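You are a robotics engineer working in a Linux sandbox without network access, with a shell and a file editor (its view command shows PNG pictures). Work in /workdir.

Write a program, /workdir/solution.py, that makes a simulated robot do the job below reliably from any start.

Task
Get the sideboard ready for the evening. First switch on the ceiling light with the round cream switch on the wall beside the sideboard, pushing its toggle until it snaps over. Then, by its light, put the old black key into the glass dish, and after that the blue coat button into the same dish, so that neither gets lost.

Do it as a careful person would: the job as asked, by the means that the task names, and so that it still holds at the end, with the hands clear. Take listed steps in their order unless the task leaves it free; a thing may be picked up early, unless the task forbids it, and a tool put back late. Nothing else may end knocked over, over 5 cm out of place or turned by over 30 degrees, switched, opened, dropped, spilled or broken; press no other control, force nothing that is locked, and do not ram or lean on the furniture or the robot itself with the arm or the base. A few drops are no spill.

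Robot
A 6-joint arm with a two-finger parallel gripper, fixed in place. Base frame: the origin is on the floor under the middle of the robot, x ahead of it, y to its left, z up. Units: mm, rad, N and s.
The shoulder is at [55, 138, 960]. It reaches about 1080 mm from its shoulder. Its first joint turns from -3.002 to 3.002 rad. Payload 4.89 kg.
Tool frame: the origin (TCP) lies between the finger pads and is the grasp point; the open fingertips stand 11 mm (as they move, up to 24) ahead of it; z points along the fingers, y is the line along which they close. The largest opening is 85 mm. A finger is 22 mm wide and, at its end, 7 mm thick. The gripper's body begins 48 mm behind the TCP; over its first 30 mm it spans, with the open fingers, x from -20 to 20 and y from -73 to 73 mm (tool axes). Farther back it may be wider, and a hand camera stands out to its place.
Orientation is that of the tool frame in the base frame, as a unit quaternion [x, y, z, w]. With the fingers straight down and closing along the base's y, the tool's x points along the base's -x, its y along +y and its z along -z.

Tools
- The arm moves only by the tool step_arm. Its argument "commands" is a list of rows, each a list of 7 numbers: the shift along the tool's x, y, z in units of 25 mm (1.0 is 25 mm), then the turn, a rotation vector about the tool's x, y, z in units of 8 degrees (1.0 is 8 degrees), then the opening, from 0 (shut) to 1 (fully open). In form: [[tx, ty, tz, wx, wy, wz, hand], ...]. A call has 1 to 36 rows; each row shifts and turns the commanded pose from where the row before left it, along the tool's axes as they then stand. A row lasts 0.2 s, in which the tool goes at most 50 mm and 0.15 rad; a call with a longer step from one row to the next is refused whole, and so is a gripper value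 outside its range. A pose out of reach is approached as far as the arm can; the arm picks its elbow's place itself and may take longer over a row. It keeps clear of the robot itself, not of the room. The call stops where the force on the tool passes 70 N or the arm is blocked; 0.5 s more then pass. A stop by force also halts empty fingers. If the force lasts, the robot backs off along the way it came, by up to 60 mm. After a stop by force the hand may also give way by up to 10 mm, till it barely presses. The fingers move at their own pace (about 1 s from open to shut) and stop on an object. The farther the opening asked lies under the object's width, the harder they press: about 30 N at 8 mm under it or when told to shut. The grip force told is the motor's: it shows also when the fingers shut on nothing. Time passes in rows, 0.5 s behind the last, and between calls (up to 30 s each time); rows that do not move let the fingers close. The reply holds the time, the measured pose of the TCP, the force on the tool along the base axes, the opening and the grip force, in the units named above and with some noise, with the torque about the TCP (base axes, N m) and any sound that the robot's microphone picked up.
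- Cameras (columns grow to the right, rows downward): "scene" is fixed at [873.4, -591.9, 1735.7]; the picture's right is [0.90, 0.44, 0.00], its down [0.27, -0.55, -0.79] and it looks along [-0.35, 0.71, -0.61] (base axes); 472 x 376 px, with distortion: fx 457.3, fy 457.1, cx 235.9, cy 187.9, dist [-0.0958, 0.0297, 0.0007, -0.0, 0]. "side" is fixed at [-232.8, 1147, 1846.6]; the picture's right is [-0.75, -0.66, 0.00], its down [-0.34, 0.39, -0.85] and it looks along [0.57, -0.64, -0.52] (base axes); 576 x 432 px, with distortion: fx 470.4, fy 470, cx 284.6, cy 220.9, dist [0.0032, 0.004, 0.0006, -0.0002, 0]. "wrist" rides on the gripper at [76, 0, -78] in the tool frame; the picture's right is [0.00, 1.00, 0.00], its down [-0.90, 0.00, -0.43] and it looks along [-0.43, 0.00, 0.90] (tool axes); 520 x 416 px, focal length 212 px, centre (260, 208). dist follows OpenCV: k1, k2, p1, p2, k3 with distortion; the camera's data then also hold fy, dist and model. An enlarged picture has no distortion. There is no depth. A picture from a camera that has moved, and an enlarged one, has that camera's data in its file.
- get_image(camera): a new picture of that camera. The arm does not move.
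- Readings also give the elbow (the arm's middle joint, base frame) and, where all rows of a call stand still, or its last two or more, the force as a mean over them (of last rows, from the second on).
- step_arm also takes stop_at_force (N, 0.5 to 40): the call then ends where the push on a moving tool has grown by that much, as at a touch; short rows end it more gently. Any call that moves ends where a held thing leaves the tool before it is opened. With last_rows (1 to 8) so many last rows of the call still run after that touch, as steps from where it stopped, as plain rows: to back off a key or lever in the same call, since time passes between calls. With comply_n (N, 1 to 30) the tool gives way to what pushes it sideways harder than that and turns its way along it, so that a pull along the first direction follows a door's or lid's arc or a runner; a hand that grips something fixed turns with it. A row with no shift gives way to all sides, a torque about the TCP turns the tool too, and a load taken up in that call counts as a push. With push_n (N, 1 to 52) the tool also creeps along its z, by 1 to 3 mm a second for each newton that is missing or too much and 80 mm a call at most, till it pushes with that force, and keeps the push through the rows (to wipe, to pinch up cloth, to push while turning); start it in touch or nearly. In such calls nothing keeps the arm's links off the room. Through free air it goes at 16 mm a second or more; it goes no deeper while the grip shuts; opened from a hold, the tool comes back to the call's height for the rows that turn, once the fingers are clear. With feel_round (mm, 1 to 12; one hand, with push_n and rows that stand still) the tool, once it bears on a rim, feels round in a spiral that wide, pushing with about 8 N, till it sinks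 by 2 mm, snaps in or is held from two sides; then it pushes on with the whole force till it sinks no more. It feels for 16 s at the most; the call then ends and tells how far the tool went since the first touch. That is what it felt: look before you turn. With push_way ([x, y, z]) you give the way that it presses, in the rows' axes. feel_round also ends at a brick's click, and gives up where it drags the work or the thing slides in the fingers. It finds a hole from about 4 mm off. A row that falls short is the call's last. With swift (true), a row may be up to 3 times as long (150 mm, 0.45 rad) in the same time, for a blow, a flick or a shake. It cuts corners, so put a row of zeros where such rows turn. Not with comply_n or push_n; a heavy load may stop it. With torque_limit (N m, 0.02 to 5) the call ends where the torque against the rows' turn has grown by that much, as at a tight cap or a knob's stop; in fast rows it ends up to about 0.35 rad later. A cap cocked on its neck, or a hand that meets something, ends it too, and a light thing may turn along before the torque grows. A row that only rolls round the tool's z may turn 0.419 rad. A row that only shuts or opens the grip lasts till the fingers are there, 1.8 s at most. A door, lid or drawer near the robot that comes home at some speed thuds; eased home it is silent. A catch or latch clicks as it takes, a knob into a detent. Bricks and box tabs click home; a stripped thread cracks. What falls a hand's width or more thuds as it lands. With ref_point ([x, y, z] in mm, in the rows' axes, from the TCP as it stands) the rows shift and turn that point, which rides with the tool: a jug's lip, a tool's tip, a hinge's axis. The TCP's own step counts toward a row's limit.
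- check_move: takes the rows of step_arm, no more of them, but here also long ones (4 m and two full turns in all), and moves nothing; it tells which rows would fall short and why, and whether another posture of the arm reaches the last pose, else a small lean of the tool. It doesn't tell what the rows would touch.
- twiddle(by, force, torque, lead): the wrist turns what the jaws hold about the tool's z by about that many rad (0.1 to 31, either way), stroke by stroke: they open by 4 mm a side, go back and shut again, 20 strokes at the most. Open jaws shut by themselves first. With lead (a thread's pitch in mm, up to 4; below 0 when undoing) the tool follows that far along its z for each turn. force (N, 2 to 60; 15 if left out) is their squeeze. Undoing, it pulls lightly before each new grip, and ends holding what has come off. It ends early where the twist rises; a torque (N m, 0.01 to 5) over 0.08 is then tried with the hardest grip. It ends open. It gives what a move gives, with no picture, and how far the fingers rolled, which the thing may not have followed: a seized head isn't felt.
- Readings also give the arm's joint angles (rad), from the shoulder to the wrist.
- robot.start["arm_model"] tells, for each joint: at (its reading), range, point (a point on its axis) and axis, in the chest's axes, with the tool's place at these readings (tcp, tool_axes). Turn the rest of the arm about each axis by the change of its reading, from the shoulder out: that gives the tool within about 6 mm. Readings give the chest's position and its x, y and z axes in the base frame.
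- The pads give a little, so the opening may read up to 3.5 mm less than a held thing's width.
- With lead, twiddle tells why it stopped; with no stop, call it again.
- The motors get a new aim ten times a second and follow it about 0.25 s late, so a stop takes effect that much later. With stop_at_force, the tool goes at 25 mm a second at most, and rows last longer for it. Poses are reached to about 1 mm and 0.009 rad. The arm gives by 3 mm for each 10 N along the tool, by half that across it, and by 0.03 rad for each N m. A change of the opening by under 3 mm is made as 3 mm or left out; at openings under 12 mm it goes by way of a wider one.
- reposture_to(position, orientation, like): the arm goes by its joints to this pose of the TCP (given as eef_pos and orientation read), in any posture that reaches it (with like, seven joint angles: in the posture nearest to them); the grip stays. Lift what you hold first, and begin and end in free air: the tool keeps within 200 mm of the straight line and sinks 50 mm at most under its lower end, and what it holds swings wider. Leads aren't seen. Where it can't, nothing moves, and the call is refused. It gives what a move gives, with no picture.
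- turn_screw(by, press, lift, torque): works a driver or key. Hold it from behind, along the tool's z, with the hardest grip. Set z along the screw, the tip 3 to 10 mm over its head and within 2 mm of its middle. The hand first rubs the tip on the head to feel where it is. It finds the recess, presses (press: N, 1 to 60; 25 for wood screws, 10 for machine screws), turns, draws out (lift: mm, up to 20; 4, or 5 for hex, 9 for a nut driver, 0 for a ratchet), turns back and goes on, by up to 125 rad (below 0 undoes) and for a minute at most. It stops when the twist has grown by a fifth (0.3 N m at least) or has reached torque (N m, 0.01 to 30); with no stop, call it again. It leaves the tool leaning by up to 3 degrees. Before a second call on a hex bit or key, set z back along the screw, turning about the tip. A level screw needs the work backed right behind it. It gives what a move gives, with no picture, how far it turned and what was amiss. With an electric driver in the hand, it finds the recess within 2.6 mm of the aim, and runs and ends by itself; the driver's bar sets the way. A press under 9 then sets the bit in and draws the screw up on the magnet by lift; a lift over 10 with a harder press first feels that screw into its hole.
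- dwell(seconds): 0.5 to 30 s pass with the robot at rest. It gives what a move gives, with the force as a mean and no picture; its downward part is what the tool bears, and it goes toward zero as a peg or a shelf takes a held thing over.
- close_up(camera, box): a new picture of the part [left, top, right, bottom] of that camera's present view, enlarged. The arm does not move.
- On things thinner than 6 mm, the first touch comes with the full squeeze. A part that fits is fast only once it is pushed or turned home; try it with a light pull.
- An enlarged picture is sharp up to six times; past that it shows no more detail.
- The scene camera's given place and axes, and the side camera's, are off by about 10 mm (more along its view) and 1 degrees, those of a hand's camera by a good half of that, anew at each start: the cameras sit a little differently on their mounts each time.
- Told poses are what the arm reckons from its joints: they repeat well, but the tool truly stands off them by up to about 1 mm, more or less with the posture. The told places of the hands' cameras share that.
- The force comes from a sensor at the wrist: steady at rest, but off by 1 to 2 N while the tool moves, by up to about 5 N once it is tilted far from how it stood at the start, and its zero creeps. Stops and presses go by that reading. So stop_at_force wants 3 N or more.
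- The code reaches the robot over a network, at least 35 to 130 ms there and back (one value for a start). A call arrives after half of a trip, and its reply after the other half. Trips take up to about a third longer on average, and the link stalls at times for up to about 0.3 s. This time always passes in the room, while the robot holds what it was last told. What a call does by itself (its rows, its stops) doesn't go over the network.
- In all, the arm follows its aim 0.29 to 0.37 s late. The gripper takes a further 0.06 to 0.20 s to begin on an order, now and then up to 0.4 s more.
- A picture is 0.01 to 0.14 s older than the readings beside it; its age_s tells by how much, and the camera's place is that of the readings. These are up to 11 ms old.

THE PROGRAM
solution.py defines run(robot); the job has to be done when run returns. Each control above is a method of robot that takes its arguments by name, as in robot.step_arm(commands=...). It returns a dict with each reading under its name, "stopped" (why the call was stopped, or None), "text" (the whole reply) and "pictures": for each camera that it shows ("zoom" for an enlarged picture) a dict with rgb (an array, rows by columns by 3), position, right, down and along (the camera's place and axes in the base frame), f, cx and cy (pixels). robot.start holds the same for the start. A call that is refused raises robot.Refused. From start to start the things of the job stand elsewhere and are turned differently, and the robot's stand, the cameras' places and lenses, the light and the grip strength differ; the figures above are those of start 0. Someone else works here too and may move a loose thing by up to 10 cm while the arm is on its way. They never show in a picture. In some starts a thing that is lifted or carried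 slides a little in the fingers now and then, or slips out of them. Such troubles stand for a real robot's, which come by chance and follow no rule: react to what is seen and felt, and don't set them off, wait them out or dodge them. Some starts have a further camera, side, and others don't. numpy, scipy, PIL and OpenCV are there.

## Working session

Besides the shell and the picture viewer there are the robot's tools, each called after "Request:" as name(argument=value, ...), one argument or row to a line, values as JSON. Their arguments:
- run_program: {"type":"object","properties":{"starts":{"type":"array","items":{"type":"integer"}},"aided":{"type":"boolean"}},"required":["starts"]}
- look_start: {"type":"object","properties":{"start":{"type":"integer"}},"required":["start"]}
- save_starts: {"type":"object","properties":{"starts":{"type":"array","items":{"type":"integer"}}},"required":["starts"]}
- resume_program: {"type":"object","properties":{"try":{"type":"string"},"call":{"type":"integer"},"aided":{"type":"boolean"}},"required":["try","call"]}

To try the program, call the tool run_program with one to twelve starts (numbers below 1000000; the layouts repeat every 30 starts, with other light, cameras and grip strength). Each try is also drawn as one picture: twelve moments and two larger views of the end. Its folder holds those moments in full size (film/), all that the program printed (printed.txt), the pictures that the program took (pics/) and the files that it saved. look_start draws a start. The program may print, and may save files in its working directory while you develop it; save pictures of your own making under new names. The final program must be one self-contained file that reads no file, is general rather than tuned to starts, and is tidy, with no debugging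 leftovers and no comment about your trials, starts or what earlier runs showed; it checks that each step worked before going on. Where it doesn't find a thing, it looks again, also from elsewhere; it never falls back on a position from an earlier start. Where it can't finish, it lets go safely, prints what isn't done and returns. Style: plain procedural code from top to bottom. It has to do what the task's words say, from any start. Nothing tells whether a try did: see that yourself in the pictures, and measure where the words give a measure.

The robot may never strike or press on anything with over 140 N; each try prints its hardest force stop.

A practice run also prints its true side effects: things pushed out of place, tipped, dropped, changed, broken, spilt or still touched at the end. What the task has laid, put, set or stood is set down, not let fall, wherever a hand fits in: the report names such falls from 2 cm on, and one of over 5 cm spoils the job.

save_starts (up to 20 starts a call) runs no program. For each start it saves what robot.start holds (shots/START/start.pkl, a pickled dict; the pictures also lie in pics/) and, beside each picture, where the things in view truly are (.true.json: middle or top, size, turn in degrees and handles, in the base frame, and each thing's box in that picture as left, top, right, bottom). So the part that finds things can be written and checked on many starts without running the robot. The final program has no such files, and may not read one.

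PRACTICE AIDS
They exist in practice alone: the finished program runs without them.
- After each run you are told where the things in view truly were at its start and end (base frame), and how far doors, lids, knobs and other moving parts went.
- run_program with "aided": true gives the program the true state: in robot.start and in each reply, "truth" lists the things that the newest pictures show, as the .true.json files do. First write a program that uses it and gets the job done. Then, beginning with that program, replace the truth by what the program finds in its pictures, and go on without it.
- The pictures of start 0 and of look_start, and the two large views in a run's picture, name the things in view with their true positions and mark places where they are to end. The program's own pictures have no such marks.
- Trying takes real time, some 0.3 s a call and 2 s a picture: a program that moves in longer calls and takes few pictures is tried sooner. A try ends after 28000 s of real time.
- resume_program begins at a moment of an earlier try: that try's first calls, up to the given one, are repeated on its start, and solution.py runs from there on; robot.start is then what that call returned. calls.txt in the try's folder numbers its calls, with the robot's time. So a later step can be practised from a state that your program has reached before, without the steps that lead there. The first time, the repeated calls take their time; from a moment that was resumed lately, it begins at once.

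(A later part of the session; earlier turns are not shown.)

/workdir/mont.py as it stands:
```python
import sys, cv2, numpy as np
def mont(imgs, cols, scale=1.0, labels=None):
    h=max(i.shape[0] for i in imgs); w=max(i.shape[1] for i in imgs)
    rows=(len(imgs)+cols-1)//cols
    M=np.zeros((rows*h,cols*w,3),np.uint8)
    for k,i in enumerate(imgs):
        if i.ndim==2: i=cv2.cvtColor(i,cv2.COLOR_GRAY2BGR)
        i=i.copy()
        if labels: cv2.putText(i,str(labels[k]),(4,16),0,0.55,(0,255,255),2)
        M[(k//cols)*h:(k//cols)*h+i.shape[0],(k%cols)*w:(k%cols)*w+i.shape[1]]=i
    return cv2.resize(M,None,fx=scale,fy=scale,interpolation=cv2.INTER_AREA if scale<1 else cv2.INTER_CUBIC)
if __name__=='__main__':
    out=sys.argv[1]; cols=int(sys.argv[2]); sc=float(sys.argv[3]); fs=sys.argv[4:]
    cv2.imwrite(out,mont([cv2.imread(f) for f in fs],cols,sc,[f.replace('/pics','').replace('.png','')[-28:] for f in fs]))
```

Request:
run_program(
  starts=[1055,2012,2013,2014,2019,2009],
)

```text
start 1055: the program ran to its end; ended at 149 s after 111 calls; force stops 0; side effects: none; picture: runs/047_start1055/film.png
truly, at the start (base frame, mm): kitchen light switch middle [834.0, -200.0, 1257.0], turned to 0.0 degrees (shut 0.0, open 48.0); old key middle [430.0, 674.0, 854.0], turned -35.0 degrees; glass dish middle [600.0, 284.0, 870.0], turned -110.0 degrees; coat button middle [589.0, 131.0, 852.0], turned 42.0 degrees
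truly, at the end (base frame, mm): kitchen light switch middle [834.0, -200.0, 1243.0], turned to 48.0 degrees (shut 0.0, open 48.0); old key middle [600.0, 284.0, 877.0], turned -111.0 degrees; glass dish middle [600.0, 284.0, 870.0], turned -111.0 degrees; coat button middle [623.0, 276.0, 857.0], turned 7.0 degrees; book middle [605.0, 496.0, 858.0], turned -20.0 degrees; Bouchons drawer middle [770.0, 305.0, 1341.0], slid to 0.0 (shut 0.0, open 107.0); Timbres drawer middle [770.0, 455.0, 1341.0], slid to 0.0 (shut 0.0, open 107.0); Graines drawer middle [770.0, 155.0, 1341.0], slid to 0.0 (shut 0.0, open 107.0)
truly, parts that move: kitchen light switch turns from 0 (shut) to 48 (open) degrees: 0 at the start, 0 to 48 on the way, 48 at the end; Graines drawer slides from 0 (shut) to 107 (open) mm: 0 at the start, 0 to 0 on the way, 0 at the end; Bouchons drawer slides from 0 (shut) to 107 (open) mm: 0 at the start, 0 to 0 on the way, 0 at the end; Timbres drawer slides from 0 (shut) to 107 (open) mm: 0 at the start, 0 to 0 on the way, 0 at the end; Boutons drawer slides from 0 (shut) to 107 (open) mm: 0 at the start, 0 to 0 on the way, 0 at the end
Done: the light is on, and the key and the button lie in the dish.

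start 2012: the program ran to its end; ended at 149 s after 111 calls; force stops 0; side effects: none; picture: runs/047_start2012/film.png
truly, at the start (base frame, mm): kitchen light switch middle [834.0, -150.0, 1257.0], turned to 0.0 degrees (shut 0.0, open 48.0); old key middle [505.0, 713.0, 854.0], turned 169.0 degrees; glass dish middle [593.0, 322.0, 870.0], turned -5.0 degrees; coat button middle [599.0, 180.0, 852.0], turned 114.0 degrees
truly, at the end (base frame, mm): kitchen light switch middle [834.0, -150.0, 1243.0], turned to 48.0 degrees (shut 0.0, open 48.0); old key middle [592.0, 323.0, 877.0], turned 178.0 degrees; glass dish middle [592.0, 323.0, 870.0], turned -4.0 degrees; coat button middle [589.0, 349.0, 857.0], turned -179.0 degrees; book middle [578.0, 530.0, 858.0], turned -20.0 degrees; right sideboard drawer middle [579.0, 282.0, 721.0], slid to 0.0 (shut 0.0, open 274.0); Bouchons drawer middle [770.0, 355.0, 1341.0], slid to 0.0 (shut 0.0, open 107.0); Timbres drawer middle [770.0, 505.0, 1341.0], slid to 0.0 (shut 0.0, open 107.0); left sideboard drawer middle [579.0, 658.0, 721.0], slid to 0.0 (shut 0.0, open 274.0); Graines drawer middle [770.0, 205.0, 1341.0], slid to 0.0 (shut 0.0, open 107.0); enamel jug middle [650.0, 800.0, 920.0], turned 180.0 degrees; Boutons drawer middle [770.0, 655.0, 1341.0], slid to 0.0 (shut 0.0, open 107.0)
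truly, parts that move: kitchen light switch turns from 0 (shut) to 48 (open) degrees: 0 at the start, 0 to 48 on the way, 48 at the end; Graines drawer slides from 0 (shut) to 107 (open) mm: 0 at the start, 0 to 0 on the way, 0 at the end; Bouchons drawer slides from 0 (shut) to 107 (open) mm: 0 at the start, 0 to 0 on the way, 0 at the end; right sideboard drawer slides from 0 (shut) to 274 (open) mm: 0 at the start, 0 to 0 on the way, 0 at the end; Timbres drawer slides from 0 (shut) to 107 (open) mm: 0 at the start, 0 to 0 on the way, 0 at the end; Boutons drawer slides from 0 (shut) to 107 (open) mm: 0 at the start, 0 to 0 on the way, 0 at the end; left sideboard drawer slides from 0 (shut) to 274 (open) mm: 0 at the start, 0 to 0 on the way, 0 at the end
Done: the light is on, and the key and the button lie in the dish.

start 2013: the program ran to its end; ended at 158 s after 111 calls; force stops 0; side effects: none; picture: runs/047_start2013/film.png
truly, at the start (base frame, mm): kitchen light switch middle [834.0, -100.0, 1257.0], turned to 0.0 degrees (shut 0.0, open 48.0); old key middle [412.0, 859.0, 854.0], turned 111.0 degrees; glass dish middle [603.0, 425.0, 870.0], turned -5.0 degrees; coat button middle [603.0, 246.0, 852.0], turned -121.0 degrees
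truly, at the end (base frame, mm): kitchen light switch middle [834.0, -100.0, 1243.0], turned to 48.0 degrees (shut 0.0, open 48.0); old key middle [603.0, 426.0, 876.0], turned 61.0 degrees; glass dish middle [604.0, 426.0, 870.0], turned -4.0 degrees; coat button middle [628.0, 417.0, 857.0], turned -171.0 degrees; book middle [605.0, 620.0, 858.0], turned -20.0 degrees; right sideboard drawer middle [578.0, 332.0, 721.0], slid to 0.0 (shut 0.0, open 274.0); Bouchons drawer middle [770.0, 405.0, 1341.0], slid to 0.0 (shut 0.0, open 107.0); Timbres drawer middle [770.0, 555.0, 1341.0], slid to 0.0 (shut 0.0, open 107.0); left sideboard drawer middle [578.0, 708.0, 721.0], slid to 0.0 (shut 0.0, open 274.0); Graines drawer middle [770.0, 255.0, 1341.0], slid to 0.0 (shut 0.0, open 107.0); enamel jug middle [650.0, 850.0, 920.0], turned -180.0 degrees; Boutons drawer middle [770.0, 705.0, 1341.0], slid to 0.0 (shut 0.0, open 107.0)
truly, parts that move: kitchen light switch turns from 0 (shut) to 48 (open) degrees: 0 at the start, 0 to 48 on the way, 48 at the end; Graines drawer slides from 0 (shut) to 107 (open) mm: 0 at the start, 0 to 0 on the way, 0 at the end; Bouchons drawer slides from 0 (shut) to 107 (open) mm: 0 at the start, 0 to 0 on the way, 0 at the end; right sideboard drawer slides from 0 (shut) to 274 (open) mm: 0 at the start, 0 to 0 on the way, 0 at the end; Timbres drawer slides from 0 (shut) to 107 (open) mm: 0 at the start, 0 to 0 on the way, 0 at the end; Boutons drawer slides from 0 (shut) to 107 (open) mm: 0 at the start, 0 to 0 on the way, 0 at the end; left sideboard drawer slides from 0 (shut) to 274 (open) mm: 0 at the start, 0 to 0 on the way, 0 at the end
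Done: the light is on, and the key and the button lie in the dish.

start 2014: the program ran to its end; ended at 194 s after 139 calls; force stops 0; side effects: none; picture: runs/047_start2014/film.png
truly, at the start (base frame, mm): kitchen light switch middle [834.0, -200.0, 1257.0], turned to 0.0 degrees (shut 0.0, open 48.0); old key middle [498.0, 700.0, 854.0], turned -16.0 degrees; glass dish middle [530.0, 244.0, 870.0], turned 81.0 degrees; coat button middle [603.0, 120.0, 852.0], turned 59.0 degrees; Graines drawer middle [770.0, 155.0, 1341.0], slid to 0.0 (shut 0.0, open 107.0)
truly, at the end (base frame, mm): kitchen light switch middle [834.0, -200.0, 1243.0], turned to 48.0 degrees (shut 0.0, open 48.0); old key middle [530.0, 245.0, 877.0], turned -6.0 degrees; glass dish middle [530.0, 245.0, 870.0], turned 82.0 degrees; coat button middle [531.0, 272.0, 857.0], turned 115.0 degrees; book middle [667.0, 480.0, 858.0], turned -20.0 degrees; right sideboard drawer middle [579.0, 232.0, 721.0], slid to 0.0 (shut 0.0, open 274.0); Bouchons drawer middle [770.0, 305.0, 1341.0], slid to 0.0 (shut 0.0, open 107.0); Timbres drawer middle [770.0, 455.0, 1341.0], slid to 0.0 (shut 0.0, open 107.0); left sideboard drawer middle [578.0, 608.0, 721.0], slid to 0.0 (shut 0.0, open 274.0); Graines drawer middle [770.0, 155.0, 1341.0], slid to 0.0 (shut 0.0, open 107.0)
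truly, parts that move: kitchen light switch turns from 0 (shut) to 48 (open) degrees: 0 at the start, 0 to 48 on the way, 48 at the end; Graines drawer slides from 0 (shut) to 107 (open) mm: 0 at the start, 0 to 0 on the way, 0 at the end; Bouchons drawer slides from 0 (shut) to 107 (open) mm: 0 at the start, 0 to 0 on the way, 0 at the end; right sideboard drawer slides from 0 (shut) to 274 (open) mm: 0 at the start, 0 to 0 on the way, 0 at the end; Timbres drawer slides from 0 (shut) to 107 (open) mm: 0 at the start, 0 to 0 on the way, 0 at the end; Boutons drawer slides from 0 (shut) to 107 (open) mm: 0 at the start, 0 to 0 on the way, 0 at the end; left sideboard drawer slides from 0 (shut) to 274 (open) mm: 0 at the start, 0 to 0 on the way, 0 at the end
Trying again: the key is no longer where it was.
Done: the light is on, and the key and the button lie in the dish.

start 2019: the program ran to its end; ended at 152 s after 111 calls; force stops 0; side effects: none; picture: runs/047_start2019/film.png
truly, at the start (base frame, mm): kitchen light switch middle [784.0, -150.0, 1257.0], turned to 0.0 degrees (shut 0.0, open 48.0); old key middle [459.0, 703.0, 854.0], turned -91.0 degrees; glass dish middle [566.0, 318.0, 870.0], turned 170.0 degrees; coat button middle [582.0, 187.0, 852.0], turned -98.0 degrees
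truly, at the end (base frame, mm): kitchen light switch middle [784.0, -150.0, 1243.0], turned to 48.0 degrees (shut 0.0, open 48.0); old key middle [566.0, 317.0, 877.0], turned -134.0 degrees; glass dish middle [566.0, 318.0, 870.0], turned 169.0 degrees; coat button middle [582.0, 303.0, 857.0], turned -166.0 degrees; book middle [523.0, 530.0, 858.0], turned -20.0 degrees; Bouchons drawer middle [720.0, 355.0, 1341.0], slid to 0.0 (shut 0.0, open 107.0); Graines drawer middle [720.0, 205.0, 1341.0], slid to 0.0 (shut 0.0, open 107.0); Timbres drawer middle [720.0, 505.0, 1341.0], slid to 0.0 (shut 0.0, open 107.0)
truly, parts that move: kitchen light switch turns from 0 (shut) to 48 (open) degrees: 0 at the start, 0 to 48 on the way, 48 at the end; Graines drawer slides from 0 (shut) to 107 (open) mm: 0 at the start, 0 to 0 on the way, 0 at the end; Bouchons drawer slides from 0 (shut) to 107 (open) mm: 0 at the start, 0 to 0 on the way, 0 at the end; Timbres drawer slides from 0 (shut) to 107 (open) mm: 0 at the start, 0 to 0 on the way, 0 at the end; Boutons drawer slides from 0 (shut) to 107 (open) mm: 0 at the start, 0 to 0 on the way, 0 at the end
Done: the light is on, and the key and the button lie in the dish.

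start 2009: the program ran to its end; ended at 193 s after 139 calls; force stops 0; side effects: none; picture: runs/047_start2009/film.png
truly, at the start (base frame, mm): kitchen light switch middle [784.0, -100.0, 1257.0], turned to 0.0 degrees (shut 0.0, open 48.0); old key middle [382.0, 793.0, 854.0], turned -151.0 degrees; glass dish middle [520.0, 392.0, 870.0], turned -90.0 degrees; coat button middle [502.0, 263.0, 852.0], turned 101.0 degrees
truly, at the end (base frame, mm): kitchen light switch middle [784.0, -100.0, 1243.0], turned to 48.0 degrees (shut 0.0, open 48.0); old key middle [521.0, 394.0, 877.0], turned -161.0 degrees; glass dish middle [521.0, 394.0, 870.0], turned -92.0 degrees; coat button middle [511.0, 417.0, 857.0], turned -139.0 degrees; book middle [555.0, 552.0, 858.0], turned -20.0 degrees; Bouchons drawer middle [720.0, 405.0, 1341.0], slid to 0.0 (shut 0.0, open 107.0); Timbres drawer middle [720.0, 555.0, 1341.0], slid to 0.0 (shut 0.0, open 107.0); enamel jug middle [600.0, 850.0, 920.0], turned -180.0 degrees; Graines drawer middle [720.0, 255.0, 1341.0], slid to 0.0 (shut 0.0, open 107.0); Boutons drawer middle [720.0, 705.0, 1341.0], slid to 0.0 (shut 0.0, open 107.0)
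truly, parts that move: kitchen light switch turns from 0 (shut) to 48 (open) degrees: 0 at the start, 0 to 48 on the way, 48 at the end; Graines drawer slides from 0 (shut) to 107 (open) mm: 0 at the start, 0 to 0 on the way, 0 at the end; Bouchons drawer slides from 0 (shut) to 107 (open) mm: 0 at the start, 0 to 0 on the way, 0 at the end; Timbres drawer slides from 0 (shut) to 107 (open) mm: 0 at the start, 0 to 0 on the way, 0 at the end; Boutons drawer slides from 0 (shut) to 107 (open) mm: 0 at the start, 0 to 0 on the way, 0 at the end
Trying again: the button is no longer where it was.
Done: the light is on, and the key and the button lie in the dish.
```

Request:
run_program(
  starts=[3010,3011,3013,3015,3018,3020,3022,3023,3025,3026],
)

```text
start 3010: the program ran to its end; ended at 295 s after 208 calls; force stops 0; side effects: none; picture: runs/048_start3010/film.png
truly, at the start (base frame, mm): kitchen light switch middle [834.0, -150.0, 1257.0], turned to 0.0 degrees (shut 0.0, open 48.0); old key middle [509.0, 757.0, 854.0], turned -57.0 degrees; glass dish middle [570.0, 423.0, 870.0], turned -90.0 degrees; coat button middle [538.0, 177.0, 852.0], turned 1.0 degrees
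truly, at the end (base frame, mm): kitchen light switch middle [834.0, -150.0, 1243.0], turned to 48.0 degrees (shut 0.0, open 48.0); old key middle [571.0, 424.0, 877.0], turned -123.0 degrees; glass dish middle [572.0, 424.0, 870.0], turned -88.0 degrees; coat button middle [596.0, 413.0, 857.0], turned -45.0 degrees; book middle [605.0, 583.0, 858.0], turned -20.0 degrees; Timbres drawer middle [770.0, 505.0, 1341.0], slid to 0.0 (shut 0.0, open 107.0); enamel jug middle [650.0, 800.0, 920.0], turned -180.0 degrees; Bouchons drawer middle [770.0, 355.0, 1341.0], slid to 0.0 (shut 0.0, open 107.0); Boutons drawer middle [770.0, 655.0, 1341.0], slid to 0.0 (shut 0.0, open 107.0); Graines drawer middle [770.0, 205.0, 1341.0], slid to 0.0 (shut 0.0, open 107.0)
truly, parts that move: kitchen light switch turns from 0 (shut) to 48 (open) degrees: 0 at the start, 0 to 48 on the way, 48 at the end; Graines drawer slides from 0 (shut) to 107 (open) mm: 0 at the start, 0 to 0 on the way, 0 at the end; Bouchons drawer slides from 0 (shut) to 107 (open) mm: 0 at the start, 0 to 0 on the way, 0 at the end; Timbres drawer slides from 0 (shut) to 107 (open) mm: 0 at the start, 0 to 0 on the way, 0 at the end; Boutons drawer slides from 0 (shut) to 107 (open) mm: 0 at the start, 0 to 0 on the way, 0 at the end
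Trying again: stopped in row 10: the held thing left the tool; the commanded pose is now the measured one.
Trying again: the key is no longer where it was.
Trying again: stopped in row 6: the held thing left the tool; the commanded pose is now the measured one.
Done: the light is on, and the key and the button lie in the dish.

start 3011: the program ran to its end; ended at 147 s after 111 calls; force stops 0; side effects: none; picture: runs/048_start3011/film.png
truly, at the start (base frame, mm): kitchen light switch middle [884.0, -150.0, 1257.0], turned to 0.0 degrees (shut 0.0, open 48.0); old key middle [494.0, 827.0, 854.0], turned -164.0 degrees; glass dish middle [579.0, 376.0, 870.0], turned -103.0 degrees; coat button middle [581.0, 219.0, 852.0], turned -46.0 degrees
truly, at the end (base frame, mm): kitchen light switch middle [884.0, -150.0, 1243.0], turned to 48.0 degrees (shut 0.0, open 48.0); old key middle [580.0, 377.0, 876.0], turned -168.0 degrees; glass dish middle [579.0, 377.0, 870.0], turned -103.0 degrees; coat button middle [574.0, 401.0, 857.0], turned 35.0 degrees; book middle [655.0, 580.0, 858.0], turned -20.0 degrees; right sideboard drawer middle [629.0, 282.0, 721.0], slid to 0.0 (shut 0.0, open 274.0); left sideboard drawer middle [629.0, 658.0, 721.0], slid to 0.0 (shut 0.0, open 274.0); enamel jug middle [700.0, 800.0, 920.0], turned 180.0 degrees; Timbres drawer middle [820.0, 505.0, 1341.0], slid to 0.0 (shut 0.0, open 107.0); Bouchons drawer middle [820.0, 355.0, 1341.0], slid to 0.0 (shut 0.0, open 107.0)
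truly, parts that move: kitchen light switch turns from 0 (shut) to 48 (open) degrees: 0 at the start, 0 to 48 on the way, 48 at the end; Graines drawer slides from 0 (shut) to 107 (open) mm: 0 at the start, 0 to 0 on the way, 0 at the end; Bouchons drawer slides from 0 (shut) to 107 (open) mm: 0 at the start, 0 to 0 on the way, 0 at the end; right sideboard drawer slides from 0 (shut) to 274 (open) mm: 0 at the start, 0 to 0 on the way, 0 at the end; Timbres drawer slides from 0 (shut) to 107 (open) mm: 0 at the start, 0 to 0 on the way, 0 at the end; Boutons drawer slides from 0 (shut) to 107 (open) mm: 0 at the start, 0 to 0 on the way, 0 at the end; left sideboard drawer slides from 0 (shut) to 274 (open) mm: 0 at the start, 0 to 0 on the way, 0 at the end
Done: the light is on, and the key and the button lie in the dish.

start 3013: the program ran to its end; ended at 161 s after 111 calls; force stops 0; side effects: none; picture: runs/048_start3013/film.png
truly, at the start (base frame, mm): kitchen light switch middle [834.0, -200.0, 1257.0], turned to 0.0 degrees (shut 0.0, open 48.0); old key middle [496.0, 704.0, 854.0], turned 143.0 degrees; glass dish middle [573.0, 279.0, 870.0], turned 74.0 degrees; coat button middle [595.0, 156.0, 852.0], turned 86.0 degrees
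truly, at the end (base frame, mm): kitchen light switch middle [834.0, -200.0, 1243.0], turned to 48.0 degrees (shut 0.0, open 48.0); old key middle [574.0, 279.0, 877.0], turned 71.0 degrees; glass dish middle [574.0, 279.0, 870.0], turned 74.0 degrees; coat button middle [597.0, 270.0, 857.0], turned 54.0 degrees; book middle [645.0, 480.0, 858.0], turned -20.0 degrees; Bouchons drawer middle [770.0, 305.0, 1341.0], slid to 0.0 (shut 0.0, open 107.0); Timbres drawer middle [770.0, 455.0, 1341.0], slid to 0.0 (shut 0.0, open 107.0); Graines drawer middle [770.0, 155.0, 1341.0], slid to 0.0 (shut 0.0, open 107.0)
truly, parts that move: kitchen light switch turns from 0 (shut) to 48 (open) degrees: 0 at the start, 0 to 48 on the way, 48 at the end; Graines drawer slides from 0 (shut) to 107 (open) mm: 0 at the start, 0 to 0 on the way, 0 at the end; Bouchons drawer slides from 0 (shut) to 107 (open) mm: 0 at the start, 0 to 0 on the way, 0 at the end; Timbres drawer slides from 0 (shut) to 107 (open) mm: 0 at the start, 0 to 0 on the way, 0 at the end; Boutons drawer slides from 0 (shut) to 107 (open) mm: 0 at the start, 0 to 0 on the way, 0 at the end
Done: the light is on, and the key and the button lie in the dish.

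start 3015: the program ran to its end; ended at 153 s after 111 calls; force stops 0; side effects: none; picture: runs/048_start3015/film.png
truly, at the start (base frame, mm): kitchen light switch middle [834.0, -150.0, 1257.0], turned to 0.0 degrees (shut 0.0, open 48.0); old key middle [496.0, 793.0, 854.0], turned -158.0 degrees; glass dish middle [570.0, 419.0, 870.0], turned -90.0 degrees; coat button middle [632.0, 223.0, 852.0], turned 167.0 degrees
truly, at the end (base frame, mm): kitchen light switch middle [834.0, -150.0, 1243.0], turned to 48.0 degrees (shut 0.0, open 48.0); old key middle [571.0, 422.0, 877.0], turned -161.0 degrees; glass dish middle [571.0, 420.0, 870.0], turned -92.0 degrees; coat button middle [561.0, 443.0, 857.0], turned -104.0 degrees; book middle [605.0, 579.0, 858.0], turned -20.0 degrees; enamel jug middle [650.0, 800.0, 920.0], turned -180.0 degrees; left sideboard drawer middle [578.0, 658.0, 721.0], slid to 0.0 (shut 0.0, open 274.0); right sideboard drawer middle [579.0, 282.0, 721.0], slid to 0.0 (shut 0.0, open 274.0); Timbres drawer middle [770.0, 505.0, 1341.0], slid to 0.0 (shut 0.0, open 107.0); Bouchons drawer middle [770.0, 355.0, 1341.0], slid to 0.0 (shut 0.0, open 107.0); Boutons drawer middle [770.0, 655.0, 1341.0], slid to 0.0 (shut 0.0, open 107.0)
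truly, parts that move: kitchen light switch turns from 0 (shut) to 48 (open) degrees: 0 at the start, 0 to 48 on the way, 48 at the end; Graines drawer slides from 0 (shut) to 107 (open) mm: 0 at the start, 0 to 0 on the way, 0 at the end; Bouchons drawer slides from 0 (shut) to 107 (open) mm: 0 at the start, 0 to 0 on the way, 0 at the end; right sideboard drawer slides from 0 (shut) to 274 (open) mm: 0 at the start, 0 to 0 on the way, 0 at the end; Timbres drawer slides from 0 (shut) to 107 (open) mm: 0 at the start, 0 to 0 on the way, 0 at the end; Boutons drawer slides from 0 (shut) to 107 (open) mm: 0 at the start, 0 to 0 on the way, 0 at the end; left sideboard drawer slides from 0 (shut) to 274 (open) mm: 0 at the start, 0 to 0 on the way, 0 at the end
Done: the light is on, and the key and the button lie in the dish.

start 3018: the program ran to its end; ended at 160 s after 111 calls; force stops 0; side effects: none; picture: runs/048_start3018/film.png
truly, at the start (base frame, mm): kitchen light switch middle [834.0, -150.0, 1257.0], turned to 0.0 degrees (shut 0.0, open 48.0); old key middle [493.0, 797.0, 854.0], turned 137.0 degrees; glass dish middle [586.0, 371.0, 870.0], turned 156.0 degrees; coat button middle [638.0, 184.0, 852.0], turned -86.0 degrees
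truly, at the end (base frame, mm): kitchen light switch middle [834.0, -150.0, 1243.0], turned to 48.0 degrees (shut 0.0, open 48.0); old key middle [587.0, 373.0, 877.0], turned 162.0 degrees; glass dish middle [587.0, 372.0, 870.0], turned 154.0 degrees; coat button middle [592.0, 393.0, 857.0], turned -35.0 degrees; book middle [605.0, 570.0, 858.0], turned -20.0 degrees; right sideboard drawer middle [579.0, 282.0, 721.0], slid to 0.0 (shut 0.0, open 274.0); Timbres drawer middle [770.0, 505.0, 1341.0], slid to 0.0 (shut 0.0, open 107.0); left sideboard drawer middle [578.0, 658.0, 721.0], slid to 0.0 (shut 0.0, open 274.0); enamel jug middle [650.0, 800.0, 920.0], turned -180.0 degrees; Bouchons drawer middle [770.0, 355.0, 1341.0], slid to 0.0 (shut 0.0, open 107.0); Boutons drawer middle [770.0, 655.0, 1341.0], slid to 0.0 (shut 0.0, open 107.0); Graines drawer middle [770.0, 205.0, 1341.0], slid to 0.0 (shut 0.0, open 107.0)
truly, parts that move: kitchen light switch turns from 0 (shut) to 48 (open) degrees: 0 at the start, 0 to 48 on the way, 48 at the end; Graines drawer slides from 0 (shut) to 107 (open) mm: 0 at the start, 0 to 0 on the way, 0 at the end; Bouchons drawer slides from 0 (shut) to 107 (open) mm: 0 at the start, 0 to 0 on the way, 0 at the end; right sideboard drawer slides from 0 (shut) to 274 (open) mm: 0 at the start, 0 to 0 on the way, 0 at the end; Timbres drawer slides from 0 (shut) to 107 (open) mm: 0 at the start, 0 to 0 on the way, 0 at the end; Boutons drawer slides from 0 (shut) to 107 (open) mm: 0 at the start, 0 to 0 on the way, 0 at the end; left sideboard drawer slides from 0 (shut) to 274 (open) mm: 0 at the start, 0 to 0 on the way, 0 at the end
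Done: the light is on, and the key and the button lie in the dish.

start 3020: the program ran to its end; ended at 197 s after 139 calls; force stops 0; side effects: none; picture: runs/048_start3020/film.png
truly, at the start (base frame, mm): kitchen light switch middle [834.0, -200.0, 1257.0], turned to 0.0 degrees (shut 0.0, open 48.0); old key middle [415.0, 627.0, 854.0], turned -83.0 degrees; glass dish middle [591.0, 263.0, 870.0], turned -119.0 degrees; coat button middle [632.0, 124.0, 852.0], turned -53.0 degrees
truly, at the end (base frame, mm): kitchen light switch middle [834.0, -200.0, 1243.0], turned to 48.0 degrees (shut 0.0, open 48.0); old key middle [592.0, 264.0, 877.0], turned -134.0 degrees; glass dish middle [592.0, 263.0, 870.0], turned -119.0 degrees; coat button middle [612.0, 247.0, 857.0], turned -104.0 degrees; book middle [634.0, 480.0, 858.0], turned -20.0 degrees
truly, parts that move: kitchen light switch turns from 0 (shut) to 48 (open) degrees: 0 at the start, 0 to 48 on the way, 48 at the end; Graines drawer slides from 0 (shut) to 107 (open) mm: 0 at the start, 0 to 0 on the way, 0 at the end
Trying again: the key is no longer where it was.
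Done: the light is on, and the key and the button lie in the dish.

start 3022: the program ran to its end; ended at 198 s after 139 calls; force stops 0; side effects: none; picture: runs/048_start3022/film.png
truly, at the start (base frame, mm): kitchen light switch middle [884.0, -150.0, 1257.0], turned to 0.0 degrees (shut 0.0, open 48.0); old key middle [500.0, 783.0, 854.0], turned -111.0 degrees; glass dish middle [670.0, 374.0, 870.0], turned -76.0 degrees; coat button middle [672.0, 174.0, 852.0], turned 10.0 degrees
truly, at the end (base frame, mm): kitchen light switch middle [884.0, -150.0, 1243.0], turned to 48.0 degrees (shut 0.0, open 48.0); old key middle [670.0, 374.0, 876.0], turned -141.0 degrees; glass dish middle [670.0, 374.0, 870.0], turned -76.0 degrees; coat button middle [687.0, 352.0, 857.0], turned -54.0 degrees; book middle [655.0, 572.0, 858.0], turned -20.0 degrees; right sideboard drawer middle [629.0, 282.0, 721.0], slid to 0.0 (shut 0.0, open 274.0); Bouchons drawer middle [820.0, 355.0, 1341.0], slid to 0.0 (shut 0.0, open 107.0); Timbres drawer middle [820.0, 505.0, 1341.0], slid to 0.0 (shut 0.0, open 107.0); left sideboard drawer middle [629.0, 658.0, 721.0], slid to 0.0 (shut 0.0, open 274.0); Graines drawer middle [820.0, 205.0, 1341.0], slid to 0.0 (shut 0.0, open 107.0); enamel jug middle [700.0, 800.0, 920.0], turned 180.0 degrees; Boutons drawer middle [820.0, 655.0, 1341.0], slid to 0.0 (shut 0.0, open 107.0)
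truly, parts that move: kitchen light switch turns from 0 (shut) to 48 (open) degrees: 0 at the start, 0 to 48 on the way, 48 at the end; Graines drawer slides from 0 (shut) to 107 (open) mm: 0 at the start, 0 to 0 on the way, 0 at the end; Bouchons drawer slides from 0 (shut) to 107 (open) mm: 0 at the start, 0 to 0 on the way, 0 at the end; right sideboard drawer slides from 0 (shut) to 274 (open) mm: 0 at the start, 0 to 0 on the way, 0 at the end; Timbres drawer slides from 0 (shut) to 107 (open) mm: 0 at the start, 0 to 0 on the way, 0 at the end; Boutons drawer slides from 0 (shut) to 107 (open) mm: 0 at the start, 0 to 0 on the way, 0 at the end; left sideboard drawer slides from 0 (shut) to 274 (open) mm: 0 at the start, 0 to 0 on the way, 0 at the end
Trying again: the key is no longer where it was.
Done: the light is on, and the key and the button lie in the dish.

start 3023: the program ran to its end; ended at 215 s after 144 calls; force stops 0; side effects: none; picture: runs/048_start3023/film.png
truly, at the start (base frame, mm): kitchen light switch middle [884.0, -200.0, 1257.0], turned to 0.0 degrees (shut 0.0, open 48.0); old key middle [556.0, 732.0, 854.0], turned -155.0 degrees; glass dish middle [620.0, 290.0, 870.0], turned -90.0 degrees; coat button middle [642.0, 178.0, 852.0], turned 70.0 degrees
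truly, at the end (base frame, mm): kitchen light switch middle [884.0, -200.0, 1243.0], turned to 48.0 degrees (shut 0.0, open 48.0); old key middle [621.0, 293.0, 877.0], turned -168.0 degrees; glass dish middle [621.0, 292.0, 870.0], turned -91.0 degrees; coat button middle [614.0, 315.0, 857.0], turned 149.0 degrees; book middle [655.0, 450.0, 858.0], turned -20.0 degrees; right sideboard drawer middle [629.0, 232.0, 721.0], slid to 0.0 (shut 0.0, open 274.0); Bouchons drawer middle [820.0, 305.0, 1341.0], slid to 0.0 (shut 0.0, open 107.0); Timbres drawer middle [820.0, 455.0, 1341.0], slid to 0.0 (shut 0.0, open 107.0); left sideboard drawer middle [628.0, 608.0, 721.0], slid to 0.0 (shut 0.0, open 274.0); enamel jug middle [700.0, 750.0, 920.0], turned -180.0 degrees; Graines drawer middle [820.0, 155.0, 1341.0], slid to 0.0 (shut 0.0, open 107.0)
truly, parts that move: kitchen light switch turns from 0 (shut) to 48 (open) degrees: 0 at the start, 0 to 48 on the way, 48 at the end; Graines drawer slides from 0 (shut) to 107 (open) mm: 0 at the start, 0 to 0 on the way, 0 at the end; Bouchons drawer slides from 0 (shut) to 107 (open) mm: 0 at the start, 0 to 0 on the way, 0 at the end; right sideboard drawer slides from 0 (shut) to 274 (open) mm: 0 at the start, 0 to 0 on the way, 0 at the end; Timbres drawer slides from 0 (shut) to 107 (open) mm: 0 at the start, 0 to 0 on the way, 0 at the end; Boutons drawer slides from 0 (shut) to 107 (open) mm: 0 at the start, 0 to 0 on the way, 0 at the end; left sideboard drawer slides from 0 (shut) to 274 (open) mm: 0 at the start, 0 to 0 on the way, 0 at the end
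Trying again: stopped in row 5: the held thing left the tool; the commanded pose is now the measured one.
Done: the light is on, and the key and the button lie in the dish.

start 3025: the program ran to its end; ended at 168 s after 121 calls; force stops 0; side effects: none; picture: runs/048_start3025/film.png
truly, at the start (base frame, mm): kitchen light switch middle [834.0, -100.0, 1257.0], turned to 0.0 degrees (shut 0.0, open 48.0); old key middle [464.0, 846.0, 854.0], turned 72.0 degrees; glass dish middle [632.0, 420.0, 870.0], turned -90.0 degrees; coat button middle [556.0, 231.0, 852.0], turned -105.0 degrees
truly, at the end (base frame, mm): kitchen light switch middle [834.0, -100.0, 1243.0], turned to 48.0 degrees (shut 0.0, open 48.0); old key middle [632.0, 420.0, 877.0], turned 40.0 degrees; glass dish middle [632.0, 420.0, 870.0], turned -90.0 degrees; coat button middle [640.0, 395.0, 857.0], turned -142.0 degrees; book middle [667.0, 580.0, 858.0], turned -20.0 degrees; Bouchons drawer middle [770.0, 405.0, 1341.0], slid to 0.0 (shut 0.0, open 107.0); Timbres drawer middle [770.0, 555.0, 1341.0], slid to 0.0 (shut 0.0, open 107.0); Graines drawer middle [770.0, 255.0, 1341.0], slid to 0.0 (shut 0.0, open 107.0); enamel jug middle [650.0, 850.0, 920.0], turned 180.0 degrees; Boutons drawer middle [770.0, 705.0, 1341.0], slid to 0.0 (shut 0.0, open 107.0)
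truly, parts that move: kitchen light switch turns from 0 (shut) to 48 (open) degrees: 0 at the start, 0 to 48 on the way, 48 at the end; Graines drawer slides from 0 (shut) to 107 (open) mm: 0 at the start, 0 to 0 on the way, 0 at the end; Bouchons drawer slides from 0 (shut) to 107 (open) mm: 0 at the start, 0 to 0 on the way, 0 at the end; Timbres drawer slides from 0 (shut) to 107 (open) mm: 0 at the start, 0 to 0 on the way, 0 at the end; Boutons drawer slides from 0 (shut) to 107 (open) mm: 0 at the start, 0 to 0 on the way, 0 at the end
Done: the light is on, and the key and the button lie in the dish.

start 3026: the program ran to its end; ended at 200 s after 139 calls; force stops 0; side effects: none; picture: runs/048_start3026/film.png
truly, at the start (base frame, mm): kitchen light switch middle [834.0, -100.0, 1257.0], turned to 0.0 degrees (shut 0.0, open 48.0); old key middle [445.0, 872.0, 854.0], turned -170.0 degrees; glass dish middle [580.0, 415.0, 870.0], turned 85.0 degrees; coat button middle [636.0, 258.0, 852.0], turned -130.0 degrees; Graines drawer middle [770.0, 255.0, 1341.0], slid to 0.0 (shut 0.0, open 107.0)
truly, at the end (base frame, mm): kitchen light switch middle [834.0, -100.0, 1243.0], turned to 48.0 degrees (shut 0.0, open 48.0); old key middle [580.0, 416.0, 877.0], turned -171.0 degrees; glass dish middle [580.0, 416.0, 870.0], turned 85.0 degrees; coat button middle [577.0, 442.0, 857.0], turned -22.0 degrees; book middle [605.0, 622.0, 858.0], turned -20.0 degrees; right sideboard drawer middle [579.0, 332.0, 721.0], slid to 0.0 (shut 0.0, open 274.0); Timbres drawer middle [770.0, 555.0, 1341.0], slid to 0.0 (shut 0.0, open 107.0); left sideboard drawer middle [579.0, 708.0, 721.0], slid to 0.0 (shut 0.0, open 274.0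); enamel jug middle [650.0, 850.0, 920.0], turned 180.0 degrees; Bouchons drawer middle [770.0, 405.0, 1341.0], slid to 0.0 (shut 0.0, open 107.0); Boutons drawer middle [770.0, 705.0, 1341.0], slid to 0.0 (shut 0.0, open 107.0); Graines drawer middle [770.0, 255.0, 1341.0], slid to 0.0 (shut 0.0, open 107.0)
truly, parts that move: kitchen light switch turns from 0 (shut) to 48 (open) degrees: 0 at the start, 0 to 48 on the way, 48 at the end; Graines drawer slides from 0 (shut) to 107 (open) mm: 0 at the start, 0 to 0 on the way, 0 at the end; Bouchons drawer slides from 0 (shut) to 107 (open) mm: 0 at the start, 0 to 0 on the way, 0 at the end; right sideboard drawer slides from 0 (shut) to 274 (open) mm: 0 at the start, 0 to 0 on the way, 0 at the end; Timbres drawer slides from 0 (shut) to 107 (open) mm: 0 at the start, 0 to 0 on the way, 0 at the end; Boutons drawer slides from 0 (shut) to 107 (open) mm: 0 at the start, 0 to 0 on the way, 0 at the end; left sideboard drawer slides from 0 (shut) to 274 (open) mm: 0 at the start, 0 to 0 on the way, 0 at the end
Trying again: the button is no longer where it was.
Done: the light is on, and the key and the button lie in the dish.
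```

```bash
cd /workdir; cmp solution.py runs/048_start3026/solution.py && echo "solution.py = tested file"; grep -nE "truth|pickle|imwrite|[^_a-z]open\(" solution.py; for p in "left the tool" "no longer"; do echo "$p: $(cat runs/04[78]_start*/printed.txt | grep -c "$p") events in $(grep -l "$p" runs/04[78]_start*/printed.txt | wc -l) tries"; done; for s in 3018 3025; do awk '{printf "%s", substr($4,1,1)}' runs/048_start$s/calls.txt; echo; done; python - <<'E'
import glob,cv2
from mont import mont
fs=sorted(glob.glob('runs/048_start3025/pics/*_wrist.png'))[13:]
cv2.imwrite('v/a.png',mont([cv2.imread(f) for f in fs],6,0.42,[f[-13:-10] for f in fs]))
E
```

```text
solution.py = tested file
left the tool: 3 events in 2 tries
no longer: 6 events in 6 tries
ssdgcsdgcsdgcsdgcsdgccsssssssdgcssdgsdgsdgsdgsdgsdgssssdgssssssdgsssdssssdgsdgsdgsdgssssdgssssssdgsssdssssdgsdg
ssdgcsdgcsdgccsdgccsdgcsdgcsdgccsssssssdgcssdgsdgsdgsdgsdgsdgssssdgssssssdgsssdssssdgsdgsdgsdgssssdgssssssdgsssdssssdgsdg
```

View /workdir/v/a.png

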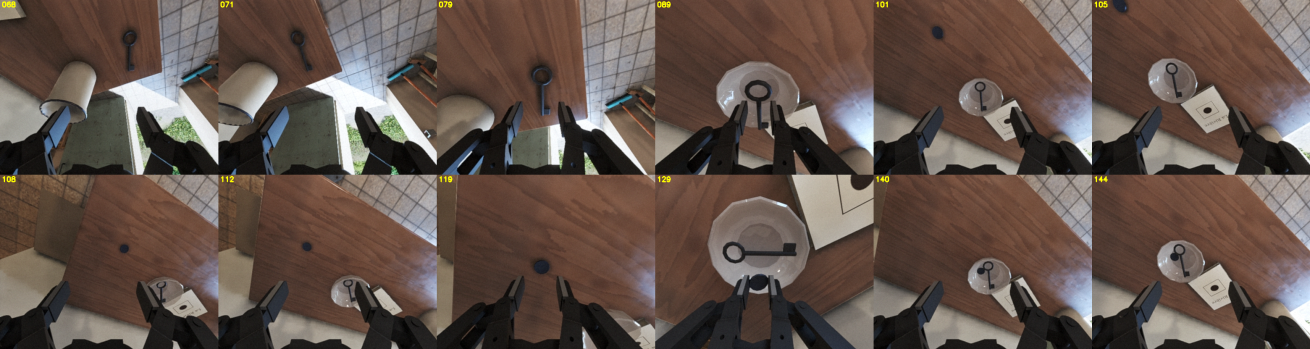

